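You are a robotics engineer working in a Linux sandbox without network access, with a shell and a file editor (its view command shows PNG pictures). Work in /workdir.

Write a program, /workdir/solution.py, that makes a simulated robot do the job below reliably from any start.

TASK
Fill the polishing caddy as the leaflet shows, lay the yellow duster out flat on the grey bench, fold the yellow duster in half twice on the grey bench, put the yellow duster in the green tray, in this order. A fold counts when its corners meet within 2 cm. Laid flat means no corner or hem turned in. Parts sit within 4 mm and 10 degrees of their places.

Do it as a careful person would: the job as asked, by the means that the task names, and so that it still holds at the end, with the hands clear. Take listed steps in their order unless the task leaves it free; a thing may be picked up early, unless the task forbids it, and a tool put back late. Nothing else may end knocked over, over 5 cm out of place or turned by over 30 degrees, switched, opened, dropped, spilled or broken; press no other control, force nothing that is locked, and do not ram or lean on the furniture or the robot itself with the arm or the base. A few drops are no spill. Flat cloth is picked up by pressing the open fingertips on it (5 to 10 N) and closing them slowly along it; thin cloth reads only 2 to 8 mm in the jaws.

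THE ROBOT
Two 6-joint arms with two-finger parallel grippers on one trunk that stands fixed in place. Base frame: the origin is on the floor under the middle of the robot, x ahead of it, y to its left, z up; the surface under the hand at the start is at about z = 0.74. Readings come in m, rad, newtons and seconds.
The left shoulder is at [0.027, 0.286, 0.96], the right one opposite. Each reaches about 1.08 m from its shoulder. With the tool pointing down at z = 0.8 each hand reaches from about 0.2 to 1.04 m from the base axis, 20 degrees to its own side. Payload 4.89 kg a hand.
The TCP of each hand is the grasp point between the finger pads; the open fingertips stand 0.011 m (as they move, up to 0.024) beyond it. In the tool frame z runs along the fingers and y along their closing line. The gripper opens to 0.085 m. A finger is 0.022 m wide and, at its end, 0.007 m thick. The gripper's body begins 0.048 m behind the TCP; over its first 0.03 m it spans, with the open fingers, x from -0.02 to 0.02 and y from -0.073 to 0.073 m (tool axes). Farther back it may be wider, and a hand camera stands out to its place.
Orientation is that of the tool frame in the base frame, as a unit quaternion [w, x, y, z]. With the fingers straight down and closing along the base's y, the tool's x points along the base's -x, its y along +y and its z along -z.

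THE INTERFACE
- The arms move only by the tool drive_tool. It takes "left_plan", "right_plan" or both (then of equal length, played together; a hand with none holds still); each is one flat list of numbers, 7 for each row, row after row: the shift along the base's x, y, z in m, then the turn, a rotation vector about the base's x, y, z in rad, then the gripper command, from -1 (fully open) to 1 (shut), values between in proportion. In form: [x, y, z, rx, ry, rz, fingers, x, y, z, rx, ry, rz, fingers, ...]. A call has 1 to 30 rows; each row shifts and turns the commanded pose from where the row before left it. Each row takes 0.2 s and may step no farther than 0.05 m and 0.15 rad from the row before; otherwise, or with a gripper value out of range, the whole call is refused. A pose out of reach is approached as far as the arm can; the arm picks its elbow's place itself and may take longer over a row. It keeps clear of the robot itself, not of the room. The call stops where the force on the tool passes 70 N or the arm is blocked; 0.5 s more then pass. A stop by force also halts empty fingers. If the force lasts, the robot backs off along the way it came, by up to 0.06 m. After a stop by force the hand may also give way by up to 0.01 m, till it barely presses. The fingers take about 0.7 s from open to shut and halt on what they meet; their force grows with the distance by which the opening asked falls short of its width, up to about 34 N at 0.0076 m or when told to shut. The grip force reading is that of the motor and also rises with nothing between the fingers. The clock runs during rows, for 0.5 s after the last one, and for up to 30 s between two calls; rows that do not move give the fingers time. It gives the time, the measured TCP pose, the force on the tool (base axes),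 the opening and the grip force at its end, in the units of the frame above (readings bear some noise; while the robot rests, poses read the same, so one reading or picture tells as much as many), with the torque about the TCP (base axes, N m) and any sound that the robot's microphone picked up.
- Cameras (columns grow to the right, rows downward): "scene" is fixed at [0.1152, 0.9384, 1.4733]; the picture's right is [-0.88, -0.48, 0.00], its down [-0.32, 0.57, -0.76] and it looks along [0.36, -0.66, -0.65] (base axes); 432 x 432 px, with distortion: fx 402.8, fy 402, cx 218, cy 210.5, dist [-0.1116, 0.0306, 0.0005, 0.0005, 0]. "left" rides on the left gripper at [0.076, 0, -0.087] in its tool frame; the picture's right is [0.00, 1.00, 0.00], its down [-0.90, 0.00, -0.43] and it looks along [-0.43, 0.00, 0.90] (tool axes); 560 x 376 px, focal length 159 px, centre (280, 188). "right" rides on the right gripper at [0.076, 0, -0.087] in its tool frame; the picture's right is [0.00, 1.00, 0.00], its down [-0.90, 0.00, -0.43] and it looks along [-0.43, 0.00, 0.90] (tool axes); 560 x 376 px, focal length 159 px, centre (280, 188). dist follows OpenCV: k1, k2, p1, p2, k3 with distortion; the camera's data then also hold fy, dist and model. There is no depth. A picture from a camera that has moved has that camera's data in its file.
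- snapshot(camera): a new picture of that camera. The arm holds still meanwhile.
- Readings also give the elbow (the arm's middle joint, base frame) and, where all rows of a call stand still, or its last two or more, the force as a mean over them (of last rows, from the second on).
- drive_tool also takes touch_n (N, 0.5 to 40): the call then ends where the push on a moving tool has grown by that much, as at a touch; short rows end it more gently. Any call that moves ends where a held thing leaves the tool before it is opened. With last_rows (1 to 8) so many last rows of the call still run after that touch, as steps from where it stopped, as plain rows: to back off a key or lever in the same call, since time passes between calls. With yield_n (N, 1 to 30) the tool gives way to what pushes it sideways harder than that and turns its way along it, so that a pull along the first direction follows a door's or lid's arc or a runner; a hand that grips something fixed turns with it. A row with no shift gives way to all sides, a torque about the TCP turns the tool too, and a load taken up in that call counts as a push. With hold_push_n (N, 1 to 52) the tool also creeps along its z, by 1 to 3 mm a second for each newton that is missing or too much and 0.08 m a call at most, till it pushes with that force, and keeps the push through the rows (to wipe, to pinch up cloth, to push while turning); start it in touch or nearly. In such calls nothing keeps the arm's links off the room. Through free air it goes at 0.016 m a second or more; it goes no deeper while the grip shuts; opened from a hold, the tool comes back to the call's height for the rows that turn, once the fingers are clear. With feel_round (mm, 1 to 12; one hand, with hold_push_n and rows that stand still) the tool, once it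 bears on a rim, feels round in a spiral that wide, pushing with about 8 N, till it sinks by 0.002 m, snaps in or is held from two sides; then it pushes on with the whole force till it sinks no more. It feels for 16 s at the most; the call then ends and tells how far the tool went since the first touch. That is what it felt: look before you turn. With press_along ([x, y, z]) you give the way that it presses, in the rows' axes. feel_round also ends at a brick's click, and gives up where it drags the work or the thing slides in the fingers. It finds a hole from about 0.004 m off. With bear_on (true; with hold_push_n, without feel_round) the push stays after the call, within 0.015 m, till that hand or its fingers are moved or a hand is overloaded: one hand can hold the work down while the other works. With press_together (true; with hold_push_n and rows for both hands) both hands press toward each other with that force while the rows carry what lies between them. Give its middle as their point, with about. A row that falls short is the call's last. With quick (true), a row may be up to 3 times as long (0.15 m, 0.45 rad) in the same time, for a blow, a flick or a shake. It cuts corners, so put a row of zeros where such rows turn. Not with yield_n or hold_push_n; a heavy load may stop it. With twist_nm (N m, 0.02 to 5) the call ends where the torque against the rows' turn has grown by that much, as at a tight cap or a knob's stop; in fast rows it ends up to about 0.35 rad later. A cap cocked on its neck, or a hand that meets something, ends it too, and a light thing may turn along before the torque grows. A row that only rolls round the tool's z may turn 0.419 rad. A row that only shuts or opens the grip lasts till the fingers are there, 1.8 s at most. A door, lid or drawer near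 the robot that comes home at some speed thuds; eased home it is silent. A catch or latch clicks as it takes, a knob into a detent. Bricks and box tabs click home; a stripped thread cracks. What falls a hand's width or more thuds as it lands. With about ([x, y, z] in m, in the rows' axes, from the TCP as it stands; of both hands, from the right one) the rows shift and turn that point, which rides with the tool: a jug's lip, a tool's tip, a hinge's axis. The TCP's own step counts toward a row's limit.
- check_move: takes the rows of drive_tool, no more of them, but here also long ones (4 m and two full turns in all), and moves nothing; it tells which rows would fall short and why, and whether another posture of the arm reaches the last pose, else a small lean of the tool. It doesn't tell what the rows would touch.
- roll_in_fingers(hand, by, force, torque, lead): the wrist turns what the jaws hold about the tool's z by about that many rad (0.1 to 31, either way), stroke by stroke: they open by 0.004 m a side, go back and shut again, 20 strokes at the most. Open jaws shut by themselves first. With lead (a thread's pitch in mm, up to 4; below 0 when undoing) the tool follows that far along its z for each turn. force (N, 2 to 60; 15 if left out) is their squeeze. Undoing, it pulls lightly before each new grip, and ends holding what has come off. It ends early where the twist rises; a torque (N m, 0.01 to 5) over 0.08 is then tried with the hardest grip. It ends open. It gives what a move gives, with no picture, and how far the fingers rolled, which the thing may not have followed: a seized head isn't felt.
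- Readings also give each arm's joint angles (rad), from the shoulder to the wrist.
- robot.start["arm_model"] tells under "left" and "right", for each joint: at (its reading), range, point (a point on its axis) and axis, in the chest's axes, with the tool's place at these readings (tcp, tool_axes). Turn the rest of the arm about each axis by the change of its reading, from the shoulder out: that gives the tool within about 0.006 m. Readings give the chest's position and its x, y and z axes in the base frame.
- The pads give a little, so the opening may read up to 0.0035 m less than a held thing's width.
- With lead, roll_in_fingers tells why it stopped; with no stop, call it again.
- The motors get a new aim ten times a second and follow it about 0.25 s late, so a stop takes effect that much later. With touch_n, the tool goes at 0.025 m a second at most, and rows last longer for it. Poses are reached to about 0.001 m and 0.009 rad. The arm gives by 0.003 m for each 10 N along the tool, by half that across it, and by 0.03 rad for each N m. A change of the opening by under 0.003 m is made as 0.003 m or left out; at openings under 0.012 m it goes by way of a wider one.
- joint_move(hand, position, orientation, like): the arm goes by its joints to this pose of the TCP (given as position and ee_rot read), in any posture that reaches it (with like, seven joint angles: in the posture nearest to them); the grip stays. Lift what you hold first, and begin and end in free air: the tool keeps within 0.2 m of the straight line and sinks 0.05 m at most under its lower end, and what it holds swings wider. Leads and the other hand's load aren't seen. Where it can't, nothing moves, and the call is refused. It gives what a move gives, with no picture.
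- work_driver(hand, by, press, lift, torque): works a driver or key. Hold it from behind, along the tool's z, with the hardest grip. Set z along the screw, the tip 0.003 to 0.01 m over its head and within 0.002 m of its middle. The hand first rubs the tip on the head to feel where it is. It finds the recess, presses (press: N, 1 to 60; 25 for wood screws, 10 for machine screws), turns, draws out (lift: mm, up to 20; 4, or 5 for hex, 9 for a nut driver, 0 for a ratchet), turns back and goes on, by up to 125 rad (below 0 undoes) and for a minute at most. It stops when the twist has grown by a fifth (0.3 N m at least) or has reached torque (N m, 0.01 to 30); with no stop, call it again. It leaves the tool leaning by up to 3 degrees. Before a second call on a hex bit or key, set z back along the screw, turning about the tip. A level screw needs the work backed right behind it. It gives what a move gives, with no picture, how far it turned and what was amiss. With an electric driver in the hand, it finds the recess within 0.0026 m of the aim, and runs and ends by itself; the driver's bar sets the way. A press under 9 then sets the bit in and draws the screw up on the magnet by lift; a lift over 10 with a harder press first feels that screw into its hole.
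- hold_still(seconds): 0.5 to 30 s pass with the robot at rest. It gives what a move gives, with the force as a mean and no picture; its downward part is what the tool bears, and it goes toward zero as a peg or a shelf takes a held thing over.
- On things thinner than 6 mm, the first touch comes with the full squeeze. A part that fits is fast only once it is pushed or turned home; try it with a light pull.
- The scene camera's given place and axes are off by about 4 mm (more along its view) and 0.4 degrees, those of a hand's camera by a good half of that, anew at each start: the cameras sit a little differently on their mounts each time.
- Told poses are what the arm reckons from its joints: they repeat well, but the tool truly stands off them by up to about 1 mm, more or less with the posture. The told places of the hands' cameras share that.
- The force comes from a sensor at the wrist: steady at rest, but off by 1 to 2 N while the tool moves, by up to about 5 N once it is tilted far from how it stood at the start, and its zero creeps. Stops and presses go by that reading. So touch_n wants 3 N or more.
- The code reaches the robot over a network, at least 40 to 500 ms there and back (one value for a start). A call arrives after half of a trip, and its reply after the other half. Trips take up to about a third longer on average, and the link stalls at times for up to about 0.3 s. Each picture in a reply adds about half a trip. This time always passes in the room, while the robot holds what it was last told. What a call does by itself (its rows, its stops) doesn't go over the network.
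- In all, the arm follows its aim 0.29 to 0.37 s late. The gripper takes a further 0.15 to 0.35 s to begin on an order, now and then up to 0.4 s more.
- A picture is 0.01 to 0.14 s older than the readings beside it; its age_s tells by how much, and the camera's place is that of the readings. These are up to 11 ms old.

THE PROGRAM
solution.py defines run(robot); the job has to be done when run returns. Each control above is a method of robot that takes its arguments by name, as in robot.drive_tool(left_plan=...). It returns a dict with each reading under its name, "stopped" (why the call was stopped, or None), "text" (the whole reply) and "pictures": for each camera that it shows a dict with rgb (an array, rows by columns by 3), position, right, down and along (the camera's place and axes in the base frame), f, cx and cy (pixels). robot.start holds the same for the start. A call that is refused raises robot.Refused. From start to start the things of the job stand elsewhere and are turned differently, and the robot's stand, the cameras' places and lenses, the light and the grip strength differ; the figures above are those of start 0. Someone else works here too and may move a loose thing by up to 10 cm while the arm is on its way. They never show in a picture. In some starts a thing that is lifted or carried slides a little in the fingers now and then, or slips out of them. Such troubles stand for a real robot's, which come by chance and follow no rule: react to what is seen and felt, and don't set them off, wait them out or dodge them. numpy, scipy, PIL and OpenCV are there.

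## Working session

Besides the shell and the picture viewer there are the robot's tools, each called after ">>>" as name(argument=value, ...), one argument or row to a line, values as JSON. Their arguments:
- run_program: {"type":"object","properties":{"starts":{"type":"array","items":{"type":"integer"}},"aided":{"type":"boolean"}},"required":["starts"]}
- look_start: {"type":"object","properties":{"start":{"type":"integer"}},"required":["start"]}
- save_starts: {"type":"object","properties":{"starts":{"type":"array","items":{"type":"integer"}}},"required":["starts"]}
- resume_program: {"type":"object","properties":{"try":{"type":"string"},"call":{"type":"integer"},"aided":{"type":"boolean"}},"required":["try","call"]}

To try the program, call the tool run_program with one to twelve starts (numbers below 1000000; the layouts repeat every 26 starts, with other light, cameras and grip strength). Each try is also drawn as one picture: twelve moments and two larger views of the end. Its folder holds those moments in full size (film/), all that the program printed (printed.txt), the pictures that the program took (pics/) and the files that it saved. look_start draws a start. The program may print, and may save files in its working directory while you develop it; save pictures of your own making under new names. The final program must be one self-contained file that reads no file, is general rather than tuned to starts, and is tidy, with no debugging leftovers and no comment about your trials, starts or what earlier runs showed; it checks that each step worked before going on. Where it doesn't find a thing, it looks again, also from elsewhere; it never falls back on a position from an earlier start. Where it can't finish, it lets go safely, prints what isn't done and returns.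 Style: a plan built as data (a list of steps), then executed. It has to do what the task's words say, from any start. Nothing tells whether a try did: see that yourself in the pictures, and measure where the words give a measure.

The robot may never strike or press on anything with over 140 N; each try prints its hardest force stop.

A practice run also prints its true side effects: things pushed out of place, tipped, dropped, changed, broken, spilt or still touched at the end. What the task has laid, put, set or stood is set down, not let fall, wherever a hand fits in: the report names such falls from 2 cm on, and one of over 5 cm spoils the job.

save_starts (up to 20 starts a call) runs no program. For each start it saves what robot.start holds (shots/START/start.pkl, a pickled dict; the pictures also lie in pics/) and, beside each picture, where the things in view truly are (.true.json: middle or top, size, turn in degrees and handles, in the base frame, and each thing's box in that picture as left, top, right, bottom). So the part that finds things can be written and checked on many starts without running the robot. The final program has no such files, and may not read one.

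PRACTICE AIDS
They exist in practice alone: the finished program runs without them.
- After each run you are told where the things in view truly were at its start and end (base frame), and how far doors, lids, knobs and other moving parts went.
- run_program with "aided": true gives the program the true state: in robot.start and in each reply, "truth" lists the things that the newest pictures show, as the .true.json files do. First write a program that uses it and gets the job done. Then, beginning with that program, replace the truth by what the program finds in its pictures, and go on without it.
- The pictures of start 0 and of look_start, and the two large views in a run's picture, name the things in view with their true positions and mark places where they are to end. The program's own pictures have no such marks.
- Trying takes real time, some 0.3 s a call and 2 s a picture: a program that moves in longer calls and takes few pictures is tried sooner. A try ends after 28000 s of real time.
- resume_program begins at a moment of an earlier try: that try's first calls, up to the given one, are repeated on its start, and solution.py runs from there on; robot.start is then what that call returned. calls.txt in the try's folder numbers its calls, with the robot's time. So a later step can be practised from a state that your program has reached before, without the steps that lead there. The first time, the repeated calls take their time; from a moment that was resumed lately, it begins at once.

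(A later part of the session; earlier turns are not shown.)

```bash
cd /workdir; cat src/p3_duster.py
```

```text
SIDE = 0.318
CLOTH_Z = 0.742
SHUT_Z = 0.766
DRAG_LEAN = 0.6
TRAY_SIDE = 0.23
TRAY_Z = 0.762
LEFTWARD = {"left": 1, "right": -1}
AHEAD, LEFT = np.eye(2)


def closing_along(way, usual=-0.95):
    """Fingers down and closing along a level direction, turned as near to the usual yaw as that allows."""
    return tool(usual + wrap(bearing(way) - math.pi / 2 - usual, math.pi))


def leaning(axes, way, lean):
    """The same axes with the wrist leaning toward a level direction."""
    return turn(np.cross(UP, at(way, 0)), lean) @ axes


class Outline:
    """The duster as seen from above: its edge, a point every millimetre, and the rectangle round it."""

    def __init__(self, grid, mask):
        contour = max(cv2.findContours(mask, cv2.RETR_EXTERNAL, cv2.CHAIN_APPROX_NONE)[0], key=cv2.contourArea)
        edge = ndimage.gaussian_filter1d(grid.place(contour[:, 0, ::-1]), 1.5, axis=0, mode="wrap")
        run = np.r_[0, np.linalg.norm(np.diff(edge, axis=0), axis=1).cumsum()]
        self.edge = np.array([np.interp(np.arange(0, run[-1], 0.001), run, values) for values in edge.T]).T
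        self.share = cv2.contourArea(contour) * grid.cell ** 2 / SIDE ** 2
        inside = ndimage.distance_transform_edt(cv2.drawContours(np.zeros_like(mask), [contour], 0, 1, -1))
        self.core = grid.place(np.unravel_index(inside.argmax(), inside.shape))
        centre, size, degrees = cv2.minAreaRect(np.float32(self.edge * 1000))
        yaw = wrap(math.radians(degrees), math.pi / 2)
        swapped = round((math.radians(degrees) - yaw) / (math.pi / 2)) % 2
        self.box = Box(np.array(centre) / 1000, yaw, np.array(size[::-1] if swapped else size) / 1000)

    def tip(self, way, reach=40):
        """The point that stands out most in a direction, and the two directions in which the edge leaves it."""
        index = np.argmax(self.edge @ way)
        arms = [unit(self.edge[(index + step) % len(self.edge)] - self.edge[index]) for step in (-reach, reach)]
        return self.edge[index], *sorted(arms, key=lambda arm: arm @ way)

    def far_hem(self):
        """The far corners, if the duster lies well open with a straight hem between them."""
        hem = {h: self.tip(AHEAD + LEFT * LEFTWARD[h])[0] for h in HANDS}
        chord = hem["left"] - hem["right"]
        bulge = ((self.edge - hem["left"]) @ heading(bearing(chord) - math.pi / 2)).max()
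        if self.share > 0.57 and 0.24 < np.linalg.norm(chord) < 0.34 and unit(chord)[1] > 0.88 and bulge < 0.022:
            return hem

    def fits(self, size, short, long, blunt):
        """Whether it is a rectangle of this size, within the given slack for its sides and its corners."""
        gaps = np.linalg.norm(self.edge - self.box.corners()[:, None], axis=-1).min(1)
        excess = self.box.size - size
        return bool(np.all((excess > -np.array(short)) & (excess < long)) and gaps.max() < blunt)


class DusterWork:
    """Lays the duster flat between the board and the tray, folds it and puts it in the tray."""

    def __init__(self, arms, layout):
        self.arms, self.layout = arms, layout
        self.origin = self.tray = self.tray_home = None

    def spot(self, ahead, left):
        """A place on the bench, from the middle of the working space's front edge."""
        return self.origin + (ahead, left)

    def stand_by(self, hand):
        self.arms.rise(hand, 0.95)
        self.arms.move(hand, (at(self.spot(0.05, 0.4 * LEFTWARD[hand]), 1.0), DOWN, FULL_GAP))

    def find_tray(self):
        """The rim of the tray."""
        arms = self.arms
        arms.rise("left", 0.95)
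        for aside in (0.6, 0.75, 0.45):
            spot = self.layout.board.centre + (-0.02, aside)
            for z, reach, yaws in ((1.05, 0.35, np.arange(-45, 45, 3.0)), (1.0, 0.2, np.arange(-45, 45, 0.75))):
                view = arms.look_down_on("left", spot, z, gap=FULL_GAP)
                grid = Grid(spot - reach, spot + reach, reach / 180)
                green = view.sample(view.match("green"), grid.points(TRAY_Z))
                tray, fit = find_box(grid, green, (TRAY_SIDE, TRAY_SIDE), np.radians(yaws))
                spot = tray.centre
                if fit < 0.25:
                    break
            else:
                self.tray = tray
                return tray
        raise Trouble("the tray was not found")

    def slide_tray(self, tray, goal):
        """Slides the tray over the bench by its near wall."""
        arms = self.arms
        wall = (0.0015 - TRAY_SIDE / 2, 0)
        z = TRAY_Z - 0.011 + tip_reach(0)
        arms.move("left", (at(tray.place(wall), 0.9), tool(tray.yaw - math.pi / 2), 0.022), (at(tray.place(wall), z + 0.02),))
        arms.go("left", (at(tray.place(wall), z),), touch_n=4)
        arms.go("left", (None, None, 0.0), (None,))
        held = arms.gap("left") > 0.0008 and arms.place("left")[2] < z + 0.004
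        if held:
            steps = [Box(tray.centre + share * (goal.centre - tray.centre), tray.yaw + share * (goal.yaw - tray.yaw), tray.size)
                     for share in (0.25, 0.5, 0.75, 1)]
            arms.go("left", *[(at(box.place(wall), z), tool(box.yaw - math.pi / 2)) for box in steps], step=0.02, spin=0.08)
        arms.open("left", gap=0.022)
        arms.rise("left", 0.95)
        return held

    def find_space(self):
        """Finds the bench's front edge beside the board, where the working space begins."""
        corners = self.layout.board.corners()
        self.origin = spot = np.array([corners[:, 0].min(), corners[:, 1].max() + 0.185])
        self.stand_by("right")
        self.arms.rise("left", 0.95)
        view = self.arms.look_down_on("left", spot, 1.0, gap=FULL_GAP)
        grid = Grid(spot - (0.14, 0.17), spot + (0.1, 0.17), 0.001)
        beyond = view.sample(view.match("floor") - view.match("bench"), grid.points(BENCH_Z)).mean(1).cumsum()
        if beyond.max() < 5:
            raise Trouble("the bench's edge was not found")
        self.origin = np.array([grid.xy[beyond.argmax(), 0, 0], spot[1]])

    def make_room(self):
        """Slides the tray aside where the working space is too narrow for the flat duster."""
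        self.find_space()
        for _ in range(5):
            tray = self.find_tray()
            if tray.corners()[:, 1].min() > self.origin[1] + 0.21:
                return
            if self.slide_tray(tray, Box(self.spot(0.15, 0.24 + TRAY_SIDE / 2), 0, tray.size)):
                self.tray_home = self.tray_home or tray
        raise Trouble("there is no room for the duster")

    def return_tray(self):
        for _ in range(5):
            if self.tray_home is None:
                return
            tray = self.find_tray()
            if np.linalg.norm(tray.corners() - self.tray_home.corners(), axis=1).max() < 0.015:
                self.tray_home = None
            else:
                self.slide_tray(tray, self.tray_home)
        raise Trouble("the tray is not back in its place")

    def outline_in(self, view, low, high):
        grid = Grid(np.maximum(low, self.spot(0.002, -9)), high, 0.001)
        mask = np.uint8(view.sample(view.match("duster"), grid.points(CLOTH_Z)) > 0.5)
        return Outline(grid, mask) if mask.sum() > 2000 else None

    def outline(self, hand="left", places=((0.135, 0, 1.03), (0.17, 0.3, 1.1), (0.17, -0.2, 1.1))):
        """The duster from above, looked for from each place in turn."""
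        self.arms.rise(hand, 0.95)
        for ahead, left, z in places:
            view = self.arms.look_down_on(hand, self.spot(ahead, left), z, gap=FULL_GAP)
            shape = self.outline_in(view, self.spot(0, left - 0.42), self.spot(ahead + 0.24, left + 0.42))
            if shape and (abs(shape.core[1] - view.place[1]) < 0.22 or len(places) == 1):
                return shape
        raise Trouble("the duster was not found")

    def pinch(self, spots, gap):
        """Presses the open fingertips on the cloth and shuts them along it; spots hold a place and axes for each hand."""
        arms = self.arms
        arms.travel({h: [(at(xy, 0.88), axes, gap), (at(xy, 0.756 + tip_reach(gap)),)] for h, (xy, axes) in spots.items()})
        arms.follow({h: [(at(xy, BENCH_Z + 0.005),)] for h, (xy, _) in spots.items()}, touch_n=4)
        closing = [(None, None, opening) for opening in np.linspace(gap, 0, math.ceil(gap / 0.015) + 1)]
        arms.follow({h: [(None,), (None,), *closing, (None,)] for h in spots}, hold_push_n=7)
        return self.tighten(*spots)

    def tighten(self, *hands):
        """Lifts the shut fingers a little; those that halted on the loose cloth with little force are shut anew."""
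        arms = self.arms
        eased = {h: 0.004 * (arms.state[h + "_grasp_force"] < 16) for h in hands}
        arms.follow({h: [(arms.place(h) + 0.003 * UP,), (arms.place(h) + 0.005 * UP, None, eased[h]),
                         (arms.place(h) + 0.003 * UP, None, 0.0), (None,), (None,), (arms.place(h) + 0.014 * UP,), (None,)]
                     for h in hands})
        return self.holds(*hands)

    def holds(self, *hands):
        return all(self.arms.asked[h] == 0 and self.arms.gap(h) > 0.0012 for h in hands)

    def carry(self, paths):
        self.arms.travel(paths, step=0.03)
        if not self.holds(*paths):
            raise Trouble("the duster slipped out of the fingers")

    def release(self, *hands, gap=0.04):
        """Opens the fingers and draws them straight back."""
        arms = self.arms
        arms.open(*hands, gap=gap)
        back = {h: arms.place(h) - 0.04 * arms.axes(h)[:, 2] for h in hands}
        arms.follow({h: [(back[h],), (at(back[h], 0.9), tool(yaw_of(arms.axes(h))))] for h in hands}, step=0.03)

    def let_go(self):
        """Lays the duster down well within the bench if a hand still has it, and raises both hands."""
        arms = self.arms
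        holding = [h for h in HANDS if self.holds(h)]
        for hand in HANDS:
            if hand not in holding:
                arms.open(hand, gap=0.04)
                self.stand_by(hand)
        if holding:
            middle = np.mean([arms.place(h)[:2] for h in holding], axis=0)
            spots = ((middle, 0.98), (self.spot(0.22, 0), 1.05), (self.spot(0.2, 0), 0.9), (self.spot(0.13, 0), 0.79))
            arms.follow({h: [(at(arms.place(h)[:2] - middle + xy, z),) for xy, z in spots] for h in holding}, step=0.03)
            self.release(*holding)
        for hand in holding[::-1]:
            self.stand_by(hand)

    def hanging_length(self, yaw):
        """Turns the left hand, and gives how far the duster then seems to hang from it in the right hand's picture."""
        self.carry({"left": [(None, tool(yaw))] + [(None,)] * 3})
        view = self.arms.look("right")
        aside, depth = np.meshgrid(np.arange(-0.14, 0.14, 0.002), np.arange(0.1, 0.5, 0.002))
        points = self.arms.place("left") + np.dstack([aside, 0 * aside, -depth])
        yellow = view.sample(view.match("duster in shade"), points) > 0.8
        labels, count = ndimage.label(yellow)
        if not count:
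            raise Trouble("the duster does not hang from the hand")
        return depth[labels == np.bincount(labels[yellow]).argmax()].max() - tip_reach(0)

    def trail(self):
        """Draws the duster out to the left from the left hand, its lowest corner turned to the rear so that it lies free."""
        arms, start = self.arms, self.spot(0.15, -0.1)
        self.carry({"left": [(at(arms.place("left"), 1.05),), (at(start, 1.24),)]})
        arms.move("right", (at(start, 1.02) + (-0.06, -0.3, 0), tool(math.pi / 2, 1.1)))
        seeming, yaw = max((self.hanging_length(yaw), yaw) for yaw in np.linspace(-2.5, 2.5, 5))
        length = seeming - 0.02
        run = np.clip(length - 0.05, 0.05, 0.2)
        profile = ((0, 0.06), (0, 0.025), (0, 0.025), (0.1, -0.03), (0.1 + run, -0.03 - 0.9 * run))
        self.carry({"left": [(at(start + LEFT * left, SHUT_Z + length + rise), tool(yaw)) for left, rise in profile]})
        return length

    def make_way(self, hand, spot):
        """Leans a hand that waits with its corner away from a spot nearby."""
        arms = self.arms
        tips = arms.place(hand) + arms.axes(hand)[:, 2] * tip_reach(0)
        away = tips[:2] - spot
        if np.linalg.norm(away) < 0.11:
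            raise Trouble("the corner lies too near the other hand")
        if np.linalg.norm(away) < 0.18:
            axes = leaning(tool(yaw_of(arms.axes(hand))), away, 0.6)
            self.carry({hand: [(tips + 0.006 * UP - axes[:, 2] * tip_reach(0), axes)]})

    def take_tip(self, hand, way=None):
        """Pinches the corner that trails farthest in a direction, or else the one that stands out most."""
        for gap, inset in ((0.04, 0.006), (0.05, 0.012), (0.065, 0.016)):
            shape = self.outline(hand, [(0.135, -0.14, 0.98)]) if hand == "right" else self.outline()
            if way is None:
                level = (shape.edge[:, 0] > self.origin[0] + 0.03) & (np.abs(self.tray.outside(shape.edge) - 0.02) > 0.04)
                way = unit(max([shape.core + 0.001 * AHEAD, *shape.edge[level]] - shape.core, key=np.linalg.norm))
            tip, along, across = shape.tip(way)
            inward = unit(across - along * (across @ along))
            width = (gap / 2 + inset) * math.tan(min(math.acos(np.clip(along @ across, -1, 1)), 1.3))
            spot = tip + along * (gap / 2 + inset) + inward * min(0.008 + inset, width / 2)
            self.make_way("left" if hand == "right" else "right", spot)
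            if self.pinch({hand: (spot, closing_along(along, -0.95 * LEFTWARD[hand]))}, gap):
                return
            self.release(hand)
        raise Trouble("the corner could not be pinched")

    def spread(self, end, depth=None):
        """Lifts the duster in both hands, draws it taut and lays it on the bench toward the robot."""
        arms = self.arms
        yaws = {h: math.pi / 2 * (1 if h == "right" and yaw_of(arms.axes(h)) > -0.8 else -1) for h in HANDS}

        def abreast(span, *steps):
            splay = np.interp(span, (0.11, 0.2), (0.55, 0.2))
            return {h: [(at(self.spot(ahead, 0) + heading(angle) * LEFTWARD[h] * span / 2, z),
                         leaning(leaning(tool(yaws[h]), heading(angle) * LEFTWARD[h], splay), -AHEAD, 1.3 * max(ahead, 0)))
                        for ahead, z, angle in steps] for h in HANDS}

        apart, level = arms.place("left") - arms.place("right"), math.pi / 2
        self.carry(abreast(np.linalg.norm(apart) - 0.008, (0.16, 0.93, bearing(apart)),
                           (0.18, 1.0, (bearing(apart) + level) / 2), (0.2, 1.09, level)))
        arms.follow(abreast(0.43, (0.2, 1.09, level)), touch_n=3.5)
        span = np.linalg.norm(arms.place("left") - arms.place("right")) - 0.008
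        top = SHUT_Z + 0.015 + (depth or min(0.305, SIDE ** 2 / (span + 0.05) - 0.01))
        profile = ((0.2, 1.09), (0.31, 1.09), (0.31, top), (0.31, top), (0.21, top - 0.055),
                   (end, max(0.775, top - 0.265 + end)), (end, 0.775))
        self.carry(abreast(span, *((ahead, z, level) for ahead, z in profile)))
        return span

    def uncover_hem(self):
        """Passes the duster from corner to corner until it lies with a whole hem free."""
        self.take_tip("left")
        for _ in range(4):
            if self.trail() < 0.25:
                self.release("left")
                self.stand_by("right")
                self.take_tip("left", -LEFT)
                continue
            self.take_tip("right", -LEFT)
            for _ in range(3):
                self.spread(0.035)
                self.release("left")
                if self.outline().far_hem():
                    self.release("right")
                    self.stand_by("right")
                    return
                self.take_tip("left", AHEAD - 0.25 * LEFT)
            self.release("right")
            self.stand_by("right")
        raise Trouble("no hem came free")

    def hem_spots(self, hem, inward, sideways):
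        """A spot inside each corner of the far hem, and the direction from that hem into the cloth."""
        along = unit(hem["left"] - hem["right"])
        into = np.array([-along[1], along[0]])
        return {h: hem[h] + into * inward - along * LEFTWARD[h] * sideways for h in HANDS}, into

    def shake_out(self, hem):
        """Lays the duster down by its far corners, which then unfold over the bench's edge, and wipes it back up."""
        arms = self.arms
        spots, into = self.hem_spots(hem, 0.028, 0.014)
        if not self.pinch({h: (spots[h], closing_along(into, -math.pi / 2)) for h in HANDS}, 0.045):
            raise Trouble("the corners could not be pinched")
        self.spread(-0.03, SIDE - 0.048)
        self.release(*HANDS, gap=0.045)
        self.stand_by("right")
        hem = self.outline().far_hem()
        if hem:
            spots, _ = self.hem_spots(hem, 0.022, 0.03)
            span = np.linalg.norm(spots["left"] - spots["right"])
            arms.travel({h: [(at(spots[h], 0.88), DOWN, 0.03), (at(spots[h], 0.772),)] for h in HANDS})
            arms.follow({h: [(at(spots[h], 0.755),)] for h in HANDS}, touch_n=3)
            ends = {h: at(self.spot(SIDE - 0.01, LEFTWARD[h] * span / 2), arms.place(h)[2]) for h in HANDS}
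            arms.follow({h: [(None,), (None,), (ends[h],)] for h in HANDS}, step=0.015, hold_push_n=4)
            self.release(*HANDS, gap=0.03)
            self.stand_by("right")

    def is_sharp(self, corner, inward):
        """Whether a corner of the square shows from close above as a sharp one."""
        view = self.arms.look_down_on("left", corner, 0.88, -math.pi / 2, FULL_GAP)
        near = self.outline_in(view, corner - 0.07, corner + 0.07)
        return bool(near) and np.dot(*near.tip(-inward, 15)[1:]) > -0.4

    def press_corner(self, corner, inward):
        """Strokes a curled corner outward with the shut fingers and presses it down."""
        arms, z = self.arms, BENCH_Z + 0.007 + tip_reach(0)
        arms.move("left", (at(corner + 0.055 * inward, 0.88), DOWN, 0.0), (at(corner + 0.055 * inward, z),))
        arms.go("left", (at(corner + 0.014 * inward, z),), step=0.015)
        arms.go("left", (at(corner + 0.014 * inward, z - 0.012),), touch_n=4)
        arms.rise("left", 0.88)

    def smooth_corners(self, box):
        """Presses down the corners that are not sharp; True if all four then are."""
        for corner in box.corners():
            inward = unit(box.centre - corner)
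            if not self.is_sharp(corner, inward):
                self.press_corner(corner, inward)
                if not self.is_sharp(corner, inward):
                    return False
        return True

    def lay_flat(self):
        """Works on the duster until it shows as a whole square with sharp corners."""
        for _ in range(8):
            shape = self.outline()
            if shape.fits(SIDE, 0.01, 0.012, 0.028):
                smooth = self.smooth_corners(shape.box)
                shape = self.outline()
                if smooth and shape.fits(SIDE, 0.01, 0.012, 0.016):
                    return
            if shape.far_hem():
                self.shake_out(shape.far_hem())
            else:
                self.uncover_hem()
        raise Trouble("the duster does not lie flat")

    def fold(self, spots, across, gap, starts, way):
        """Pinches a ridge, lifts it till both halves hang together, and draws them down on the bench at a low slope."""
        axes = closing_along(across)
        if not self.pinch({h: (xy, axes) for h, xy in spots.items()}, gap):
            raise Trouble("the duster could not be pinched")
        touch = CLOTH_Z + SIDE / 2 + 0.02 - 0.27 * gap
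        hover = (0, touch + 0.018, 0.2)
        profile = [hover] * 4 + [(0.05, touch - 0.024, 0.2), (0.12, touch - 0.034, 0.3), (0.22, 0.785, DRAG_LEAN),
                                 (0.245, 0.773, DRAG_LEAN)]
        self.carry({h: [(at(xy, 0.86),), (at((xy + starts[h]) / 2, touch + 0.02),)]
                    + [(at(starts[h] + way * run, z), leaning(closing_along(way), way, lean)) for run, z, lean in profile]
                    for h, xy in spots.items()})
        self.release(*spots, gap=0.022)
        self.stand_by("right")
        return self.outline()

    def fold_once(self):
        box = self.outline().box
        half = box.size[1] / 2 - 0.014
        spots = {h: box.place((0, LEFTWARD[h] * half)) for h in HANDS}
        starts = {h: self.spot(0.305, LEFTWARD[h] * (half - 0.002)) for h in HANDS}
        if not self.fold(spots, box.axes[0], 0.045, starts, -AHEAD).fits((SIDE / 2, SIDE), 0.008, (0.009, 0.012), 0.014):
            raise Trouble("the first fold is not even")

    def fold_again(self):
        box = self.outline().box
        spots, starts = {"left": box.place((0.005, -0.003))}, {"left": self.spot(0.14, -0.165)}
        if not self.fold(spots, box.axes[1], FULL_GAP, starts, LEFT).fits(SIDE / 2, 0.012, 0.02, 0.022):
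            raise Trouble("the second fold is not even")

    def scoop(self, gap=0.045):
        """Slides the lower finger of the leaning left hand under the last fold and grips it; gives the way it faces."""
        arms = self.arms
        for _ in range(3):
            box = self.outline().box
            axes = leaning(closing_along(box.axes[1]), box.axes[1], DRAG_LEAN)
            toe = axes[:, 2] * tip_reach(gap) - axes[:, 1] * np.sign(axes[2, 1]) * (gap / 2 + 0.007)
            before, under = (box.place((0.005, box.size[1] / 2 + beyond)) for beyond in (0.012, -0.016))
            arms.move("left", (at(before, 0.85) - toe, axes, gap), (at(before, BENCH_Z + 0.01) - toe,))
            arms.go("left", (at(before, BENCH_Z - 0.01) - toe,), touch_n=3)
            arms.go("left", (at(under - toe[:2], arms.place("left")[2] + 0.0005),), step=0.012)
            arms.go("left", (None, None, 0.0), (None,))
            if self.tighten("left"):
                return box.axes[1]
            self.release("left")
        raise Trouble("the folded duster could not be gripped")

    def straighten(self):
        """Draws the folded duster a little way by its fold, which takes the slack out of its lowest layer."""
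        way = self.scoop()
        place = self.arms.place("left")
        self.carry({"left": [(place + at(0.012 * way, 0.01),), (place + at(0.03 * way, -0.012),)]})
        self.release("left", gap=0.022)
        if not self.outline().fits(SIDE / 2, 0.008, 0.011, 0.016):
            raise Trouble("the corners do not meet")

    def put_in_tray(self):
        """Draws the folded duster over the rim into the tray, so low that its layers stay on each other."""
        tray = self.find_tray()
        self.scoop()
        axes = leaning(closing_along(tray.axes[1]), tray.axes[1], DRAG_LEAN)
        profile = ((-0.115, 0.825), (-0.02, 0.81), (0.04, 0.785), (0.073, 0.777))
        self.carry({"left": [(at(self.arms.place("left"), 0.81),)]
                    + [(at(tray.place((0.008, run)), z), axes) for run, z in profile]})
        self.release("left", gap=0.022)
        self.check_tray()

    def check_tray(self):
        tray = self.find_tray()
        shape = self.outline_in(self.arms.look("left"), tray.centre - 0.25, tray.centre + 0.25)
        if not shape or tray.outside(shape.edge).max() > 0:
            raise Trouble("the duster is not in the tray")
        if not shape.fits(SIDE / 2, 0.008, 0.019, 0.02):
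            raise Trouble("the duster has not stayed folded")
```

```bash
cd /workdir; cat src/p4_plan.py; cat dev/cl2.py; cat dev/run_full.py; cat dev/mkfinal.sh dev/mkfull.sh dev/mk.sh
```

```text
Step = collections.namedtuple("Step", "name action recover needs again")
LEAFLET_ORDER = (WOOL, TIN, CREAM, RED, BRUSH, OIL, POLISH)
TRIES = 7


def plan(caddy, duster):
    """The job. Each step checks its own result, and names the step it needs and the one to go back to if it fails."""
    find, check, room, back = "find the caddy", "check the caddy", "make room on the bench", "slide the tray back"
    flat, once, twice = "lay the duster flat", "fold the duster once", "fold the duster a second time"
    even, tray = "even out the folded duster", "put the duster in the tray"
    return [
        Step(find, caddy.find_caddy, caddy.raise_hands, None, find),
        *(Step(f"put the {part.name} in the caddy", functools.partial(caddy.fill, part),
               functools.partial(caddy.let_go, part), find, None) for part in LEAFLET_ORDER),
        Step(check, caddy.check, caddy.raise_hands, find, None),
        Step(room, duster.make_room, duster.let_go, find, room),
        Step(flat, duster.lay_flat, duster.let_go, room, room),
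        Step(once, duster.fold_once, duster.let_go, flat, room),
        Step(twice, duster.fold_again, duster.let_go, once, room),
        Step(even, duster.straighten, duster.let_go, twice, room),
        Step(tray, duster.put_in_tray, duster.let_go, even, room),
        Step(back, duster.return_tray, duster.let_go, find, back),
        Step("check the duster in the tray", duster.check_tray, duster.let_go, tray, room),
        Step("take the hands away", caddy.raise_hands, caddy.raise_hands, None, None),
    ]


def attempt(name, action):
    """Whether an action came to its end; says why if it did not."""
    try:
        action()
    except (Trouble, ValueError, IndexError) as trouble:
        print(f"{name}: {trouble}")
        return False
    return True


def run(robot):
    arms = Arms(robot)
    caddy = CaddyWork(arms)
    steps = plan(caddy, DusterWork(arms, caddy.layout))
    names = [step.name for step in steps]
    done, failures, index = set(), collections.Counter(), 0
    while index < len(steps):
        step = steps[index]
        index += 1
        if step.needs and step.needs not in done:
            continue
        if attempt(step.name, step.action):
            done.add(step.name)
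            continue
        attempt("letting go", step.recover)
        failures[step.name] += 1
        if step.again and failures[step.name] < TRIES:
            index = names.index(step.again)
            done -= set(names[index:])
    undone = [name for name in names if name not in done]
    print("Not done: " + "; ".join(undone) + "." if undone else "The job is done.")
import os
RUN=int(os.path.basename(os.getcwd())[:3]) if os.path.basename(os.getcwd())[:3].isdigit() else 0
def own(robot): return np.array(robot.thing('yellow duster')['own_corners'])
def resumed(robot):
    a=Arms.__new__(Arms); a.robot=robot; a.state=robot.hold_still(seconds=0.5); a.asked={h:(0.0 if a.gap(h)<0.012 else a.gap(h)) for h in HANDS}; a.mount={h:np.zeros(6) for h in HANDS}; return a
def must(ok):
    if not ok: raise RuntimeError('stopped')
def spread_of(o): return round(1000*max(np.linalg.norm(p-q) for p in o for q in o))
def mm(x): return (np.array(x)*1000).round().astype(int).tolist()
def pinchV(a,spots,gap,push,rows=2):
    must(a.follow({h:[(at(q,0.82),R,gap),(at(q,0.754+tip_reach(gap)),)] for h,(q,R) in spots.items()}))
    a.follow({h:[(at(q,0.745),)] for h,(q,R) in spots.items()},touch_n=4)
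    a.follow({h:[(None,),(None,),(None,)] for h in spots},hold_push_n=push)
    tq=[a.state[h+'_torque'] for h in spots]
    a.follow({h:[(None,)]+[(None,None,gap*(1-(k+1)/rows)) for k in range(rows)]+[(None,)] for h in spots},hold_push_n=push)
    return tq
def rel(robot,a,tag,cam='scene',hand='left'):
    robot.snapshot(camera=cam); o=own(robot); t=robot.thing('yellow duster')
    z=np.argsort(o[:,2]); 
    print(tag,'xy',spread_of(o[:,:2]),'3d',spread_of(o),'shift',mm(o[:2,:2].mean(0)-o[2:,:2].mean(0)),mm(o-o.mean(0)),'tcp',mm(o.mean(0)-a.place(hand)),'top',t['top_z'],'gap',a.gap(hand)); return o
def scoop3(a,d,edge,way,lean,gap,depth,usual=-0.95,dz=-0.0005):
    axes = leaning(closing_along(way,usual), way, lean)
    toe = axes[:, 2] * tip_reach(gap) - axes[:, 1] * np.sign(axes[2, 1]) * (gap / 2 + 0.007)
    before, under = edge+way*0.012, edge-way*depth
    a.move("left", (at(before, 0.85) - toe, axes, gap), (at(before, BENCH_Z + 0.01) - toe,))
    a.go("left", (at(before, BENCH_Z - 0.01) - toe,), touch_n=3); f0=a.force('left')
    a.go("left", (at(under - toe[:2], a.place("left")[2] + dz),), step=0.012); print('F',f0,a.force('left'),mm(a.place('left')+toe))
    a.go("left", (None, None, 0.0), (None,))
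    d.tighten('left')
def tips(a,h='left'): return a.place(h)+a.axes(h)[:,2]*tip_reach(0)
def tipped(xy,z,way,lean):
    ax=leaning(closing_along(way),way,lean); return (at(xy,z)-ax[:,2]*tip_reach(0),ax)
CAP=4300
def traced(robot,cls,names):
    for n in names:
        def w(f,n=n):
            def g(self,*a,**k):
                if _time.time()-robot.t0>CAP: raise RuntimeError('dev cap')
                if cls is DusterWork: robot.cloth=True
                robot.note('>',n,*[x.name if isinstance(x,Part) else (x.part.name,x.centre.round(3).tolist(),x.axis.round(2).tolist(),round(float(x.fit),2)) for x in a if isinstance(x,(Part,Pose))])
                try: r=f(self,*a,**k)
                except (Trouble,ValueError,IndexError) as t:
                    robot.note('!!',n,type(t).__name__ if not isinstance(t,Trouble) else '',t)
                    if n in BRIEF: brief(robot,n+' FAILED')
                    raise
                if isinstance(r,Outline):
                    robot.note('<',n,'box',r.box.centre,round(r.box.yaw,3),r.box.size,'share',round(r.share,3),'gaps',mm(np.linalg.norm(r.edge - r.box.corners()[:, None], axis=-1).min(1)),'hem',bool(r.far_hem()))
                elif n=='find_tray':
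                    t=robot.thing('green tray'); robot.note('<',n,r.centre,round(math.degrees(r.yaw),1),'true',t and (t['centre'],(t['yaw']+45)%90-45))
                elif isinstance(r,Pose): robot.note('<',n,r.centre.round(3).tolist(),round(float(r.fit),2))
                elif r is not None: robot.note('<',n,r,*([robot.rd[h+'_finger_gap'] for h in HANDS] if n=='pinch' else []))
                if n=='find_space': robot.note('origin',self.origin)
                if n in BRIEF: brief(robot,n)
                if n=='check': print('caddy t',round(robot.rd['time']),'real',round(_time.time()-robot.t0))
                return r
            g.__name__=n; return g
        setattr(cls,n,w(getattr(cls,n)))
BRIEF=('lay_flat','fold_once','fold_again','straighten','put_in_tray')
def brief(robot,tag):
    d=robot.thing('yellow duster')
    if d:
        o=np.array(d['own_corners']); D=sorted(round(1000*np.linalg.norm(o[i]-o[j])) for i in range(4) for j in range(i))
        print(tag,'t',round(robot.rd['time']),D[:2] if D[2]>200 and D[0]<200 else D[-1] if D[-1]<200 else D[:4]); robot.note('=',tag,d['lies_open'],d['top_z'],D,mm(o-o.mean(0)))
_run=run
def run(robot):
    robot=Spy(robot); robot.cloth=False
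    traced(robot,CaddyWork,['advance','shift','examine','take','insert','is_seated','let_go','check'])
    traced(robot,DusterWork,['find_space','find_tray','slide_tray','outline','outline_in','pinch','let_go','hanging_length','trail','take_tip','spread','uncover_hem','shake_out','is_sharp','press_corner','lay_flat','fold_once','fold_again','scoop','straighten','put_in_tray','check_tray'])
    try: _run(robot)
    except RuntimeError as e: print('CAP',e)
    print('end t',round(robot.rd['time']),'real',round(_time.time()-robot.t0))
#!/bin/bash
cd /workdir; cat src/p0_core.py src/p1_sight.py src/p2_caddy.py src/p3_duster.py src/p4_plan.py > solution.py && python -c "import solution" && wc -l solution.py
#!/bin/bash
cd /workdir; cat src/p0_core.py src/p1_sight.py src/p2_caddy.py src/p3_duster.py src/p4_plan.py dev/devlog.py dev/cl2.py dev/${1:-run_full}.py > solution.py && python -c "import solution"
#!/bin/bash
cd /workdir; cat src/p0_core.py src/p1_sight.py src/p2_caddy.py $(ls src/p3_*.py 2>/dev/null) dev/devlog.py dev/cl2.py dev/$1.py > solution.py && python -c "import solution"
```

```bash
cd /workdir; cat dev/devlog.py; echo ------; cat dev/exp31.py; echo ------; cat dev/exp30.py 2>/dev/null | head -60; echo -----; cat dev/spreads.py; echo -----; cat dev/t_broad.py; echo -----; cat dev/story.py; echo ----; cat dev/t3.py; echo ----; cat dev/t_seat.py; ls dev
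```

```text
# ---------------------------------------------------------------- dev only
import json as _json, time as _time, pickle as _pickle
class Spy:
    """Logs calls, and keeps pictures with their truth."""
    def __init__(s, robot):
        s.r = robot; s.start = robot.start; s.Refused = robot.Refused; s.n = 0; s.t0 = _time.time(); s.last = s.rd = robot.start; s.k = 0
        s.log = open('log.txt', 'w')
    def __getattr__(s, name):
        f = getattr(s.r, name)
        def call(**kw):
            r = f(**kw); s.n += 1
            if name == 'check_move': return r
            s.last = r
            if 'time' in r: s.rd = r
            o = {k: (len(v) // 7 if k.endswith('_plan') else v) for k, v in kw.items()}
            hs = [h for h in ('left', 'right') if h + '_plan' in kw or kw.get('hand') == h]
            line = f"#{s.n} t={r.get('time','')} real={_time.time()-s.t0:.0f} {name} {o} " + ' '.join(f"{h}:p={r[h+'_position']} F={r[h+'_wrist_force']} gap={r[h+'_finger_gap']} gf={r[h+'_grasp_force']}" for h in hs)
            if r.get('stopped'): line += ' STOP ' + r['stopped'][:110]
            extra = [l for l in r['text'].split('\n') if not l.startswith(('left', 'right', 'chest', 'time', 'taken', 'stopped in'))]
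            if extra: line += ' TEXT ' + ' | '.join(extra)[:300]
            if name == 'snapshot':
                s.k += 1
                _pickle.dump({**s.rd, **r}, open(f'snap{s.k:03d}_{kw["camera"]}.pkl', 'wb'))
                line += f' snap{s.k:03d}'
                d = s.thing('yellow duster')
                if d and s.cloth: line += f" open={d['lies_open']} top={d['top_z']} own={d['own_corners']}"
            s.log.write(line + '\n'); s.log.flush()
            return r
        return call
    cloth = True
    def thing(s, name):
        for t in s.last.get('truth') or []:
            if t['name'] == name: return t
    def note(s, *a):
        s.log.write('   ' + ' '.join(str(np.round(x, 4).tolist()) if isinstance(x, (np.ndarray, float)) else str(x) for x in a) + '\n'); s.log.flush()
------
def run(robot):
    robot=Spy(robot); a=resumed(robot); d=DusterWork(a,None); h='left'
    d.origin=np.array([0.445,0.097])
    V=[[(0.85,0.045,0.018),(0.3,0.045,0.01),(0.45,0.045,0.016),(0.6,0.045,0.022)],
       [(0.3,0.045,0.008),(0.3,0.06,0.008),(0.15,0.05,0.0),(0.45,0.045,0.016)],
       [(0.45,0.045,0.016),(0.45,0.045,0.016),(0.45,0.045,0.016),(0.45,0.045,0.016)]][(RUN-70)%3]
    for lean,gap,depth in V:
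        shape=d.outline(); box=shape.box; w=box.axes[1]; o=own(robot)
        print('--',lean,gap,depth,mm(box.centre),mm(box.size),mm(o[0]-o[1]),mm(o[2]-o[3]))
        scoop3(a,d,box.place((0.003,box.size[1]/2)),w,lean,gap,depth); p=a.place(h); ax=a.axes(h); print('gap',a.gap(h),'tips',mm(box.local(tips(a))),mm(tips(a)[2]))
        if not d.holds(h): d.release(h); continue
        prof=[(0.115,0.83,0.3),(0.07,0.88,0.0)]
        P=[(at(box.place((0.003,y)),z),leaning(closing_along(w),w,l)) for y,z,l in prof]
        d.carry({h:P}); rel(robot,a,'mid','left')
        d.carry({h:[P[0],tipped(box.place((0.003,0.138)),0.752,w,0.6)]})
        d.release(h,gap=0.022)
    shape=d.outline(); box=shape.box; o=own(robot); print('--',mm(box.centre),mm(box.size),mm(o[0]-o[1]),mm(o[2]-o[3]))
------
def run(robot):
    robot=Spy(robot); a=resumed(robot); d=DusterWork(a,None); h='left'
    d.origin=np.array([0.445,0.097])
    lean,depth=[(0.85,0.018),(0.85,0.022),(0.85,0.014)][(RUN-69)%3]
    box=d.outline().box; w=box.axes[1]; print(lean,depth,mm(box.centre),mm(box.size))
    scoop3(a,d,box.place((0.003,box.size[1]/2)),w,lean,0.045,depth); rel(robot,a,'scooped'); print('tips',mm(box.local(tips(a))),mm(tips(a)[2]))
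    p=tips(a)
    d.carry({h:[tipped(p[:2]+w*0.055,0.768,w,0.6)]}); rel(robot,a,'dragged'); box.centre=box.centre+w*0.051
    prof=[(0.12,0.83,0.3),(0.07,0.88,0.0),(0.0,0.89,-0.3),(-0.06,0.868,-0.6),(-0.115,0.825,-0.8),(-0.143,0.777,-0.8)]
    P=[(at(box.place((0.003,y)),z),leaning(closing_along(w),w,l)) for y,z,l in prof]
    d.carry({h:P[:2]}); rel(robot,a,'mid','left'); d.carry({h:P[2:]}); rel(robot,a,'down','left')
    d.release(h,gap=0.022)
    shape=d.outline(); box=shape.box; w=box.axes[1]; rel(robot,a,'folded'); print(mm(box.size),mm(np.linalg.norm(shape.edge - box.corners()[:, None], axis=-1).min(1)))
    tray=Box((0.655,0.464),math.radians(-2),(0.23,0.23))
    scoop3(a,d,box.place((0.0,box.size[1]/2)),w,0.9,0.045,0.018); rel(robot,a,'tight')
    T=tray.axes[1]
    prof=[(-0.19,0.79,0.6),(-0.11,0.84,0.3),(-0.03,0.84,0.2),(0.005,0.815,0.2),(0.035,0.785,0.2),(0.06,0.757,0.2)]
    d.carry({h:[tipped(tray.place((0,r)),z,T,l) for r,z,l in prof]})
    d.release(h,gap=0.022); v=a.look_down_on(h,tray.centre,1.0); rel(robot,a,'end')
    shape=d.outline_in(v,tray.centre-0.25,tray.centre+0.25); box=shape.box; print(mm(box.size),mm(np.linalg.norm(shape.edge - box.corners()[:, None], axis=-1).min(1)))
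-----
exec(open('/workdir/dev/story.py').read().split("if __name__")[0])
def spreads(pattern):
    out=[]
    for run in sorted(glob.glob('runs/'+pattern)):
        o=None; pend=None; shake=False; n=0
        for l in open(run+'/log.txt'):
            l=l.strip()
            if l.startswith('origin'): o=np.array(eval(l[7:]))
            if l.startswith('> shake_out'): shake=True
            if l.startswith('> uncover'): shake=False
            if l.startswith('> trail'): n=0
            if l.startswith('< spread') and not shake: pend=float(l.split()[-1]); n+=1
            if pend and l.startswith('#') and 'snapshot' in l:
                out.append((run,int(re.search(r' snap(\d+)',l).group(1)),o,pend,n)); pend=None
    return out
if __name__=='__main__':
    S=spreads(sys.argv[1]); a,b=int(sys.argv[2]),int(sys.argv[3]); print(len(S))
    S=S[a:b]
    mont([top(r,k,0.46,230,o+(0.17,0))[:230,:230] for r,k,o,s,n in S],'view/a.png',8,1,[f"{r.split('start')[1]}:{k} {n} {s*1000:.0f}" for r,k,o,s,n in S])
-----
exec(open('/workdir/dev/spreads.py').read().split("if __name__")[0])
S=spreads(sys.argv[1])
for r,k,o,s,n in S:
    d,v=load(f'{r}/snap{k:03d}*'); W=DusterWork(None,None); W.origin=o
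    sh=W.outline_in(v,W.spot(0,-0.42),W.spot(0.375,0.42))
    if not sh: print(r[-2:],k,'none'); continue
    own=np.array(T(d)['yellow duster']['own_corners'])[:,:2]
    hem={h:sh.tip(AHEAD+LEFT*LEFTWARD[h])[0] for h in HANDS}; chord=hem['left']-hem['right']
    bulge=((sh.edge-hem['left'])@heading(bearing(chord)-math.pi/2)).max()
    dd=[np.linalg.norm(own-hem[h],axis=1) for h in HANDS]
    minx=min(hem[h][0]-o[0] for h in HANDS)
    broad=sh.share>0.33 and 0.19<np.linalg.norm(chord)<0.36 and unit(chord)[1]>0.8 and bulge<0.06 and minx>0.11
    print(r[-2:],k,n,'share %.2f chord %3.0f cos %.2f bulge %3.0f minx %3.0f'%(sh.share,np.linalg.norm(chord)*1000,unit(chord)[1],bulge*1000,minx*1000),'HEM' if sh.far_hem() else 'broad' if broad else '-',[(int(x.argmin()),round(x.min()*1000)) for x in dd],'apex',round((sh.tip(AHEAD)[0][0]-o[0])*1000),round(1000*np.linalg.norm(own-sh.tip(AHEAD)[0],axis=1).min()))
-----
import sys,re
exec(open('/workdir/dev/t3.py').read())
def story(run):
    out=[];ims=[];last=None;names=[]
    for l in open(run+'/log.txt'):
        l=l.strip()
        m=re.search(r'snap(\d+) ?(open=\S+)?',l)
        if l.startswith('#') and 'snapshot' in l: last=re.search(r' snap(\d+)',l).group(1); op=re.search(r'open=(\S+)',l); op=op and op.group(1)
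        if l.startswith('#') and 'STOP' in l and 'as much as was asked' not in l: out.append('[STOP '+l.split('STOP')[1][14:70]+']')
        if l.startswith("< outline_in"): out.append(f'({last}:{op})'); ims.append(last)
        elif l.startswith(('< hanging','< spread')): out.append(l[2:3].upper()+'='+l.split()[-1][:5])
        elif l.startswith('< pinch'): out.append('pinch '+' '.join(x for x in l.split()[2:] if x!='True' and (x=='False' or float(x)<0.02)))
        elif l.startswith('!!') and not l.startswith(('!! uncover',)): out.append(l)
        elif l.startswith(('> uncover','> shake','> fold','> put','> slide','> let_go')): out.append('|'+l[2:].upper())
    return ' '.join(out),ims
def top(run,k,size=0.56,px=200,origin=None):
    d,v=load(f'{run}/snap{int(k):03d}*'); t=T(d).get('yellow duster')
    c=np.array(t['centre'][:2]) if origin is None else origin
    g=Grid(c-size/2,c+size/2,size/px); im=v.sample(bgr(v),g.points(0.742))
    if t:
        for i,o in enumerate(t['own_corners']):
            p=g.index(o)[::-1].round().astype(int); cv2.circle(im,tuple(p.tolist()),3,[(0,0,255),(255,0,0),(255,0,255),(0,160,0)][i],-1 if o[2]<0.75 else 1)
    return im[::-1,::-1].copy()
if __name__=='__main__':
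    ims=[];lab=[]
    for r in sys.argv[2:]:
        for run in sorted(glob.glob('runs/'+r)):
            s,ks=story(run); print(run[5:],s,'\n')
            n=int(sys.argv[1])
            if n:
                ks=ks[:n]; ims+=[top(run,k,0.5,170) for k in ks]+[np.zeros((171,171,3),np.uint8)]*(-len(ks)%9); lab+=[run.split('start')[1]+':'+k.lstrip('0') for k in ks]+['']*(-len(ks)%9)
    if ims: mont(ims,'view/a.png',9,1,lab)
----
import sys,time,pickle,glob; sys.path.insert(0,'/workdir/dev')
exec(''.join(open('/workdir/src/'+f).read() for f in ('p0_core.py','p1_sight.py','p2_caddy.py','p3_duster.py')))
from mont import mont
def load(f):
    if '*' in f: f=glob.glob(f)[0]
    d=pickle.load(open(f,'rb')); cam=f.split('_')[-1][:-4]; return d,View(d['pictures'][cam])
def T(d): return {t['name']:t for t in d['truth']}
def bgr(v): return v.rgb[...,::-1].copy()
----
exec(open('/workdir/dev/t3.py').read())
import re
NAMES={'wax tin':'green wax tin','steel wool':'steel wool roll','red pot':'red touch-up pot','cream pot':'cream touch-up pot','polish bottle':'blue polish bottle','oil bottle':'orange oil bottle','brush':'round dusting brush'}
P={p.name:p for p in PLAINEST_FIRST}
rows=collections.defaultdict(list)
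for run in sorted(glob.glob('runs/'+sys.argv[1])):
    part=None
    for l in open(run+'/log.txt'):
        l=l.strip()
        if l.startswith('> is_seated'): part=P[l[12:]]
        elif part and 'snapshot' in l:
            d,v=load(f"{run}/snap{re.search(r' snap(\d+)',l).group(1)}*"); t=T(d).get(NAMES[part.name])
            if t and abs(t['centre'][2]-POCKET_Z-part.height/2)<0.003 and t['tilt']<10 and np.linalg.norm(np.array(t['centre'][:2])-v.place[:2])<0.02:
                c=np.array(t['centre']); centre,share=find_circle(v,c,part.rims+(0,POCKET_Z),0.008)
                signs=np.vstack([v.match(p) for p in part.paints]); shown,area=part.support(v,signs,at(centre,c[2])[None],UP,part.fine)
                px=v.project(at(centre,POCKET_Z+part.height)).round().astype(int); tone=v.tone[px[1]-4:px[1]+5,px[0]-4:px[0]+5].reshape(-1,3).mean(0)
                rows[part.name].append((round(float(shown[0]/area[0]),2),round(float(share),2),run[-2:],tone.round(2).tolist(),v.rgb[px[1],px[0]].tolist()))
            part=None
for n,r in rows.items():
    r.sort(); print(n,len(r),'min share',min(x[1] for x in r))
    for x in r[:5]: print('   ',x[:3],np.round(x[3],2),x[4])
base.py
cad0.py
cl0.py
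cl1.py
cl2.py
col1.py
colstat.py
crops.py
devlog.py
dims.py
exp10.py
exp11.py
exp12.py
exp13.py
exp14.py
exp15.py
exp16.py
exp17.py
exp18.py
exp19.py
exp2.py
exp20.py
exp21.py
exp22.py
exp23.py
exp24.py
exp25.py
exp26.py
exp27.py
exp28.py
exp29.py
exp3.py
exp30.py
exp31.py
exp4.py
exp5.py
exp6.py
exp7.py
exp8.py
exp9.py
gf.py
hang.py
ins1.py
lg.sh
mk.sh
mkfinal.sh
mkfull.sh
mont.py
p3_old.py
p3_run041.py
pinches.py
rect.py
run_caddy.py
run_cloth.py
run_full.py
side.py
spreads.py
stats1.py
story.py
summ.py
summ2.py
t3.py
t_broad.py
t_cal.py
t_find.py
t_find2.py
t_flat.py
t_held.py
t_room.py
t_seat.py
t_sign.py
v35.py
v36.py
v37.py
v38.py
v39.py
v65.py
```

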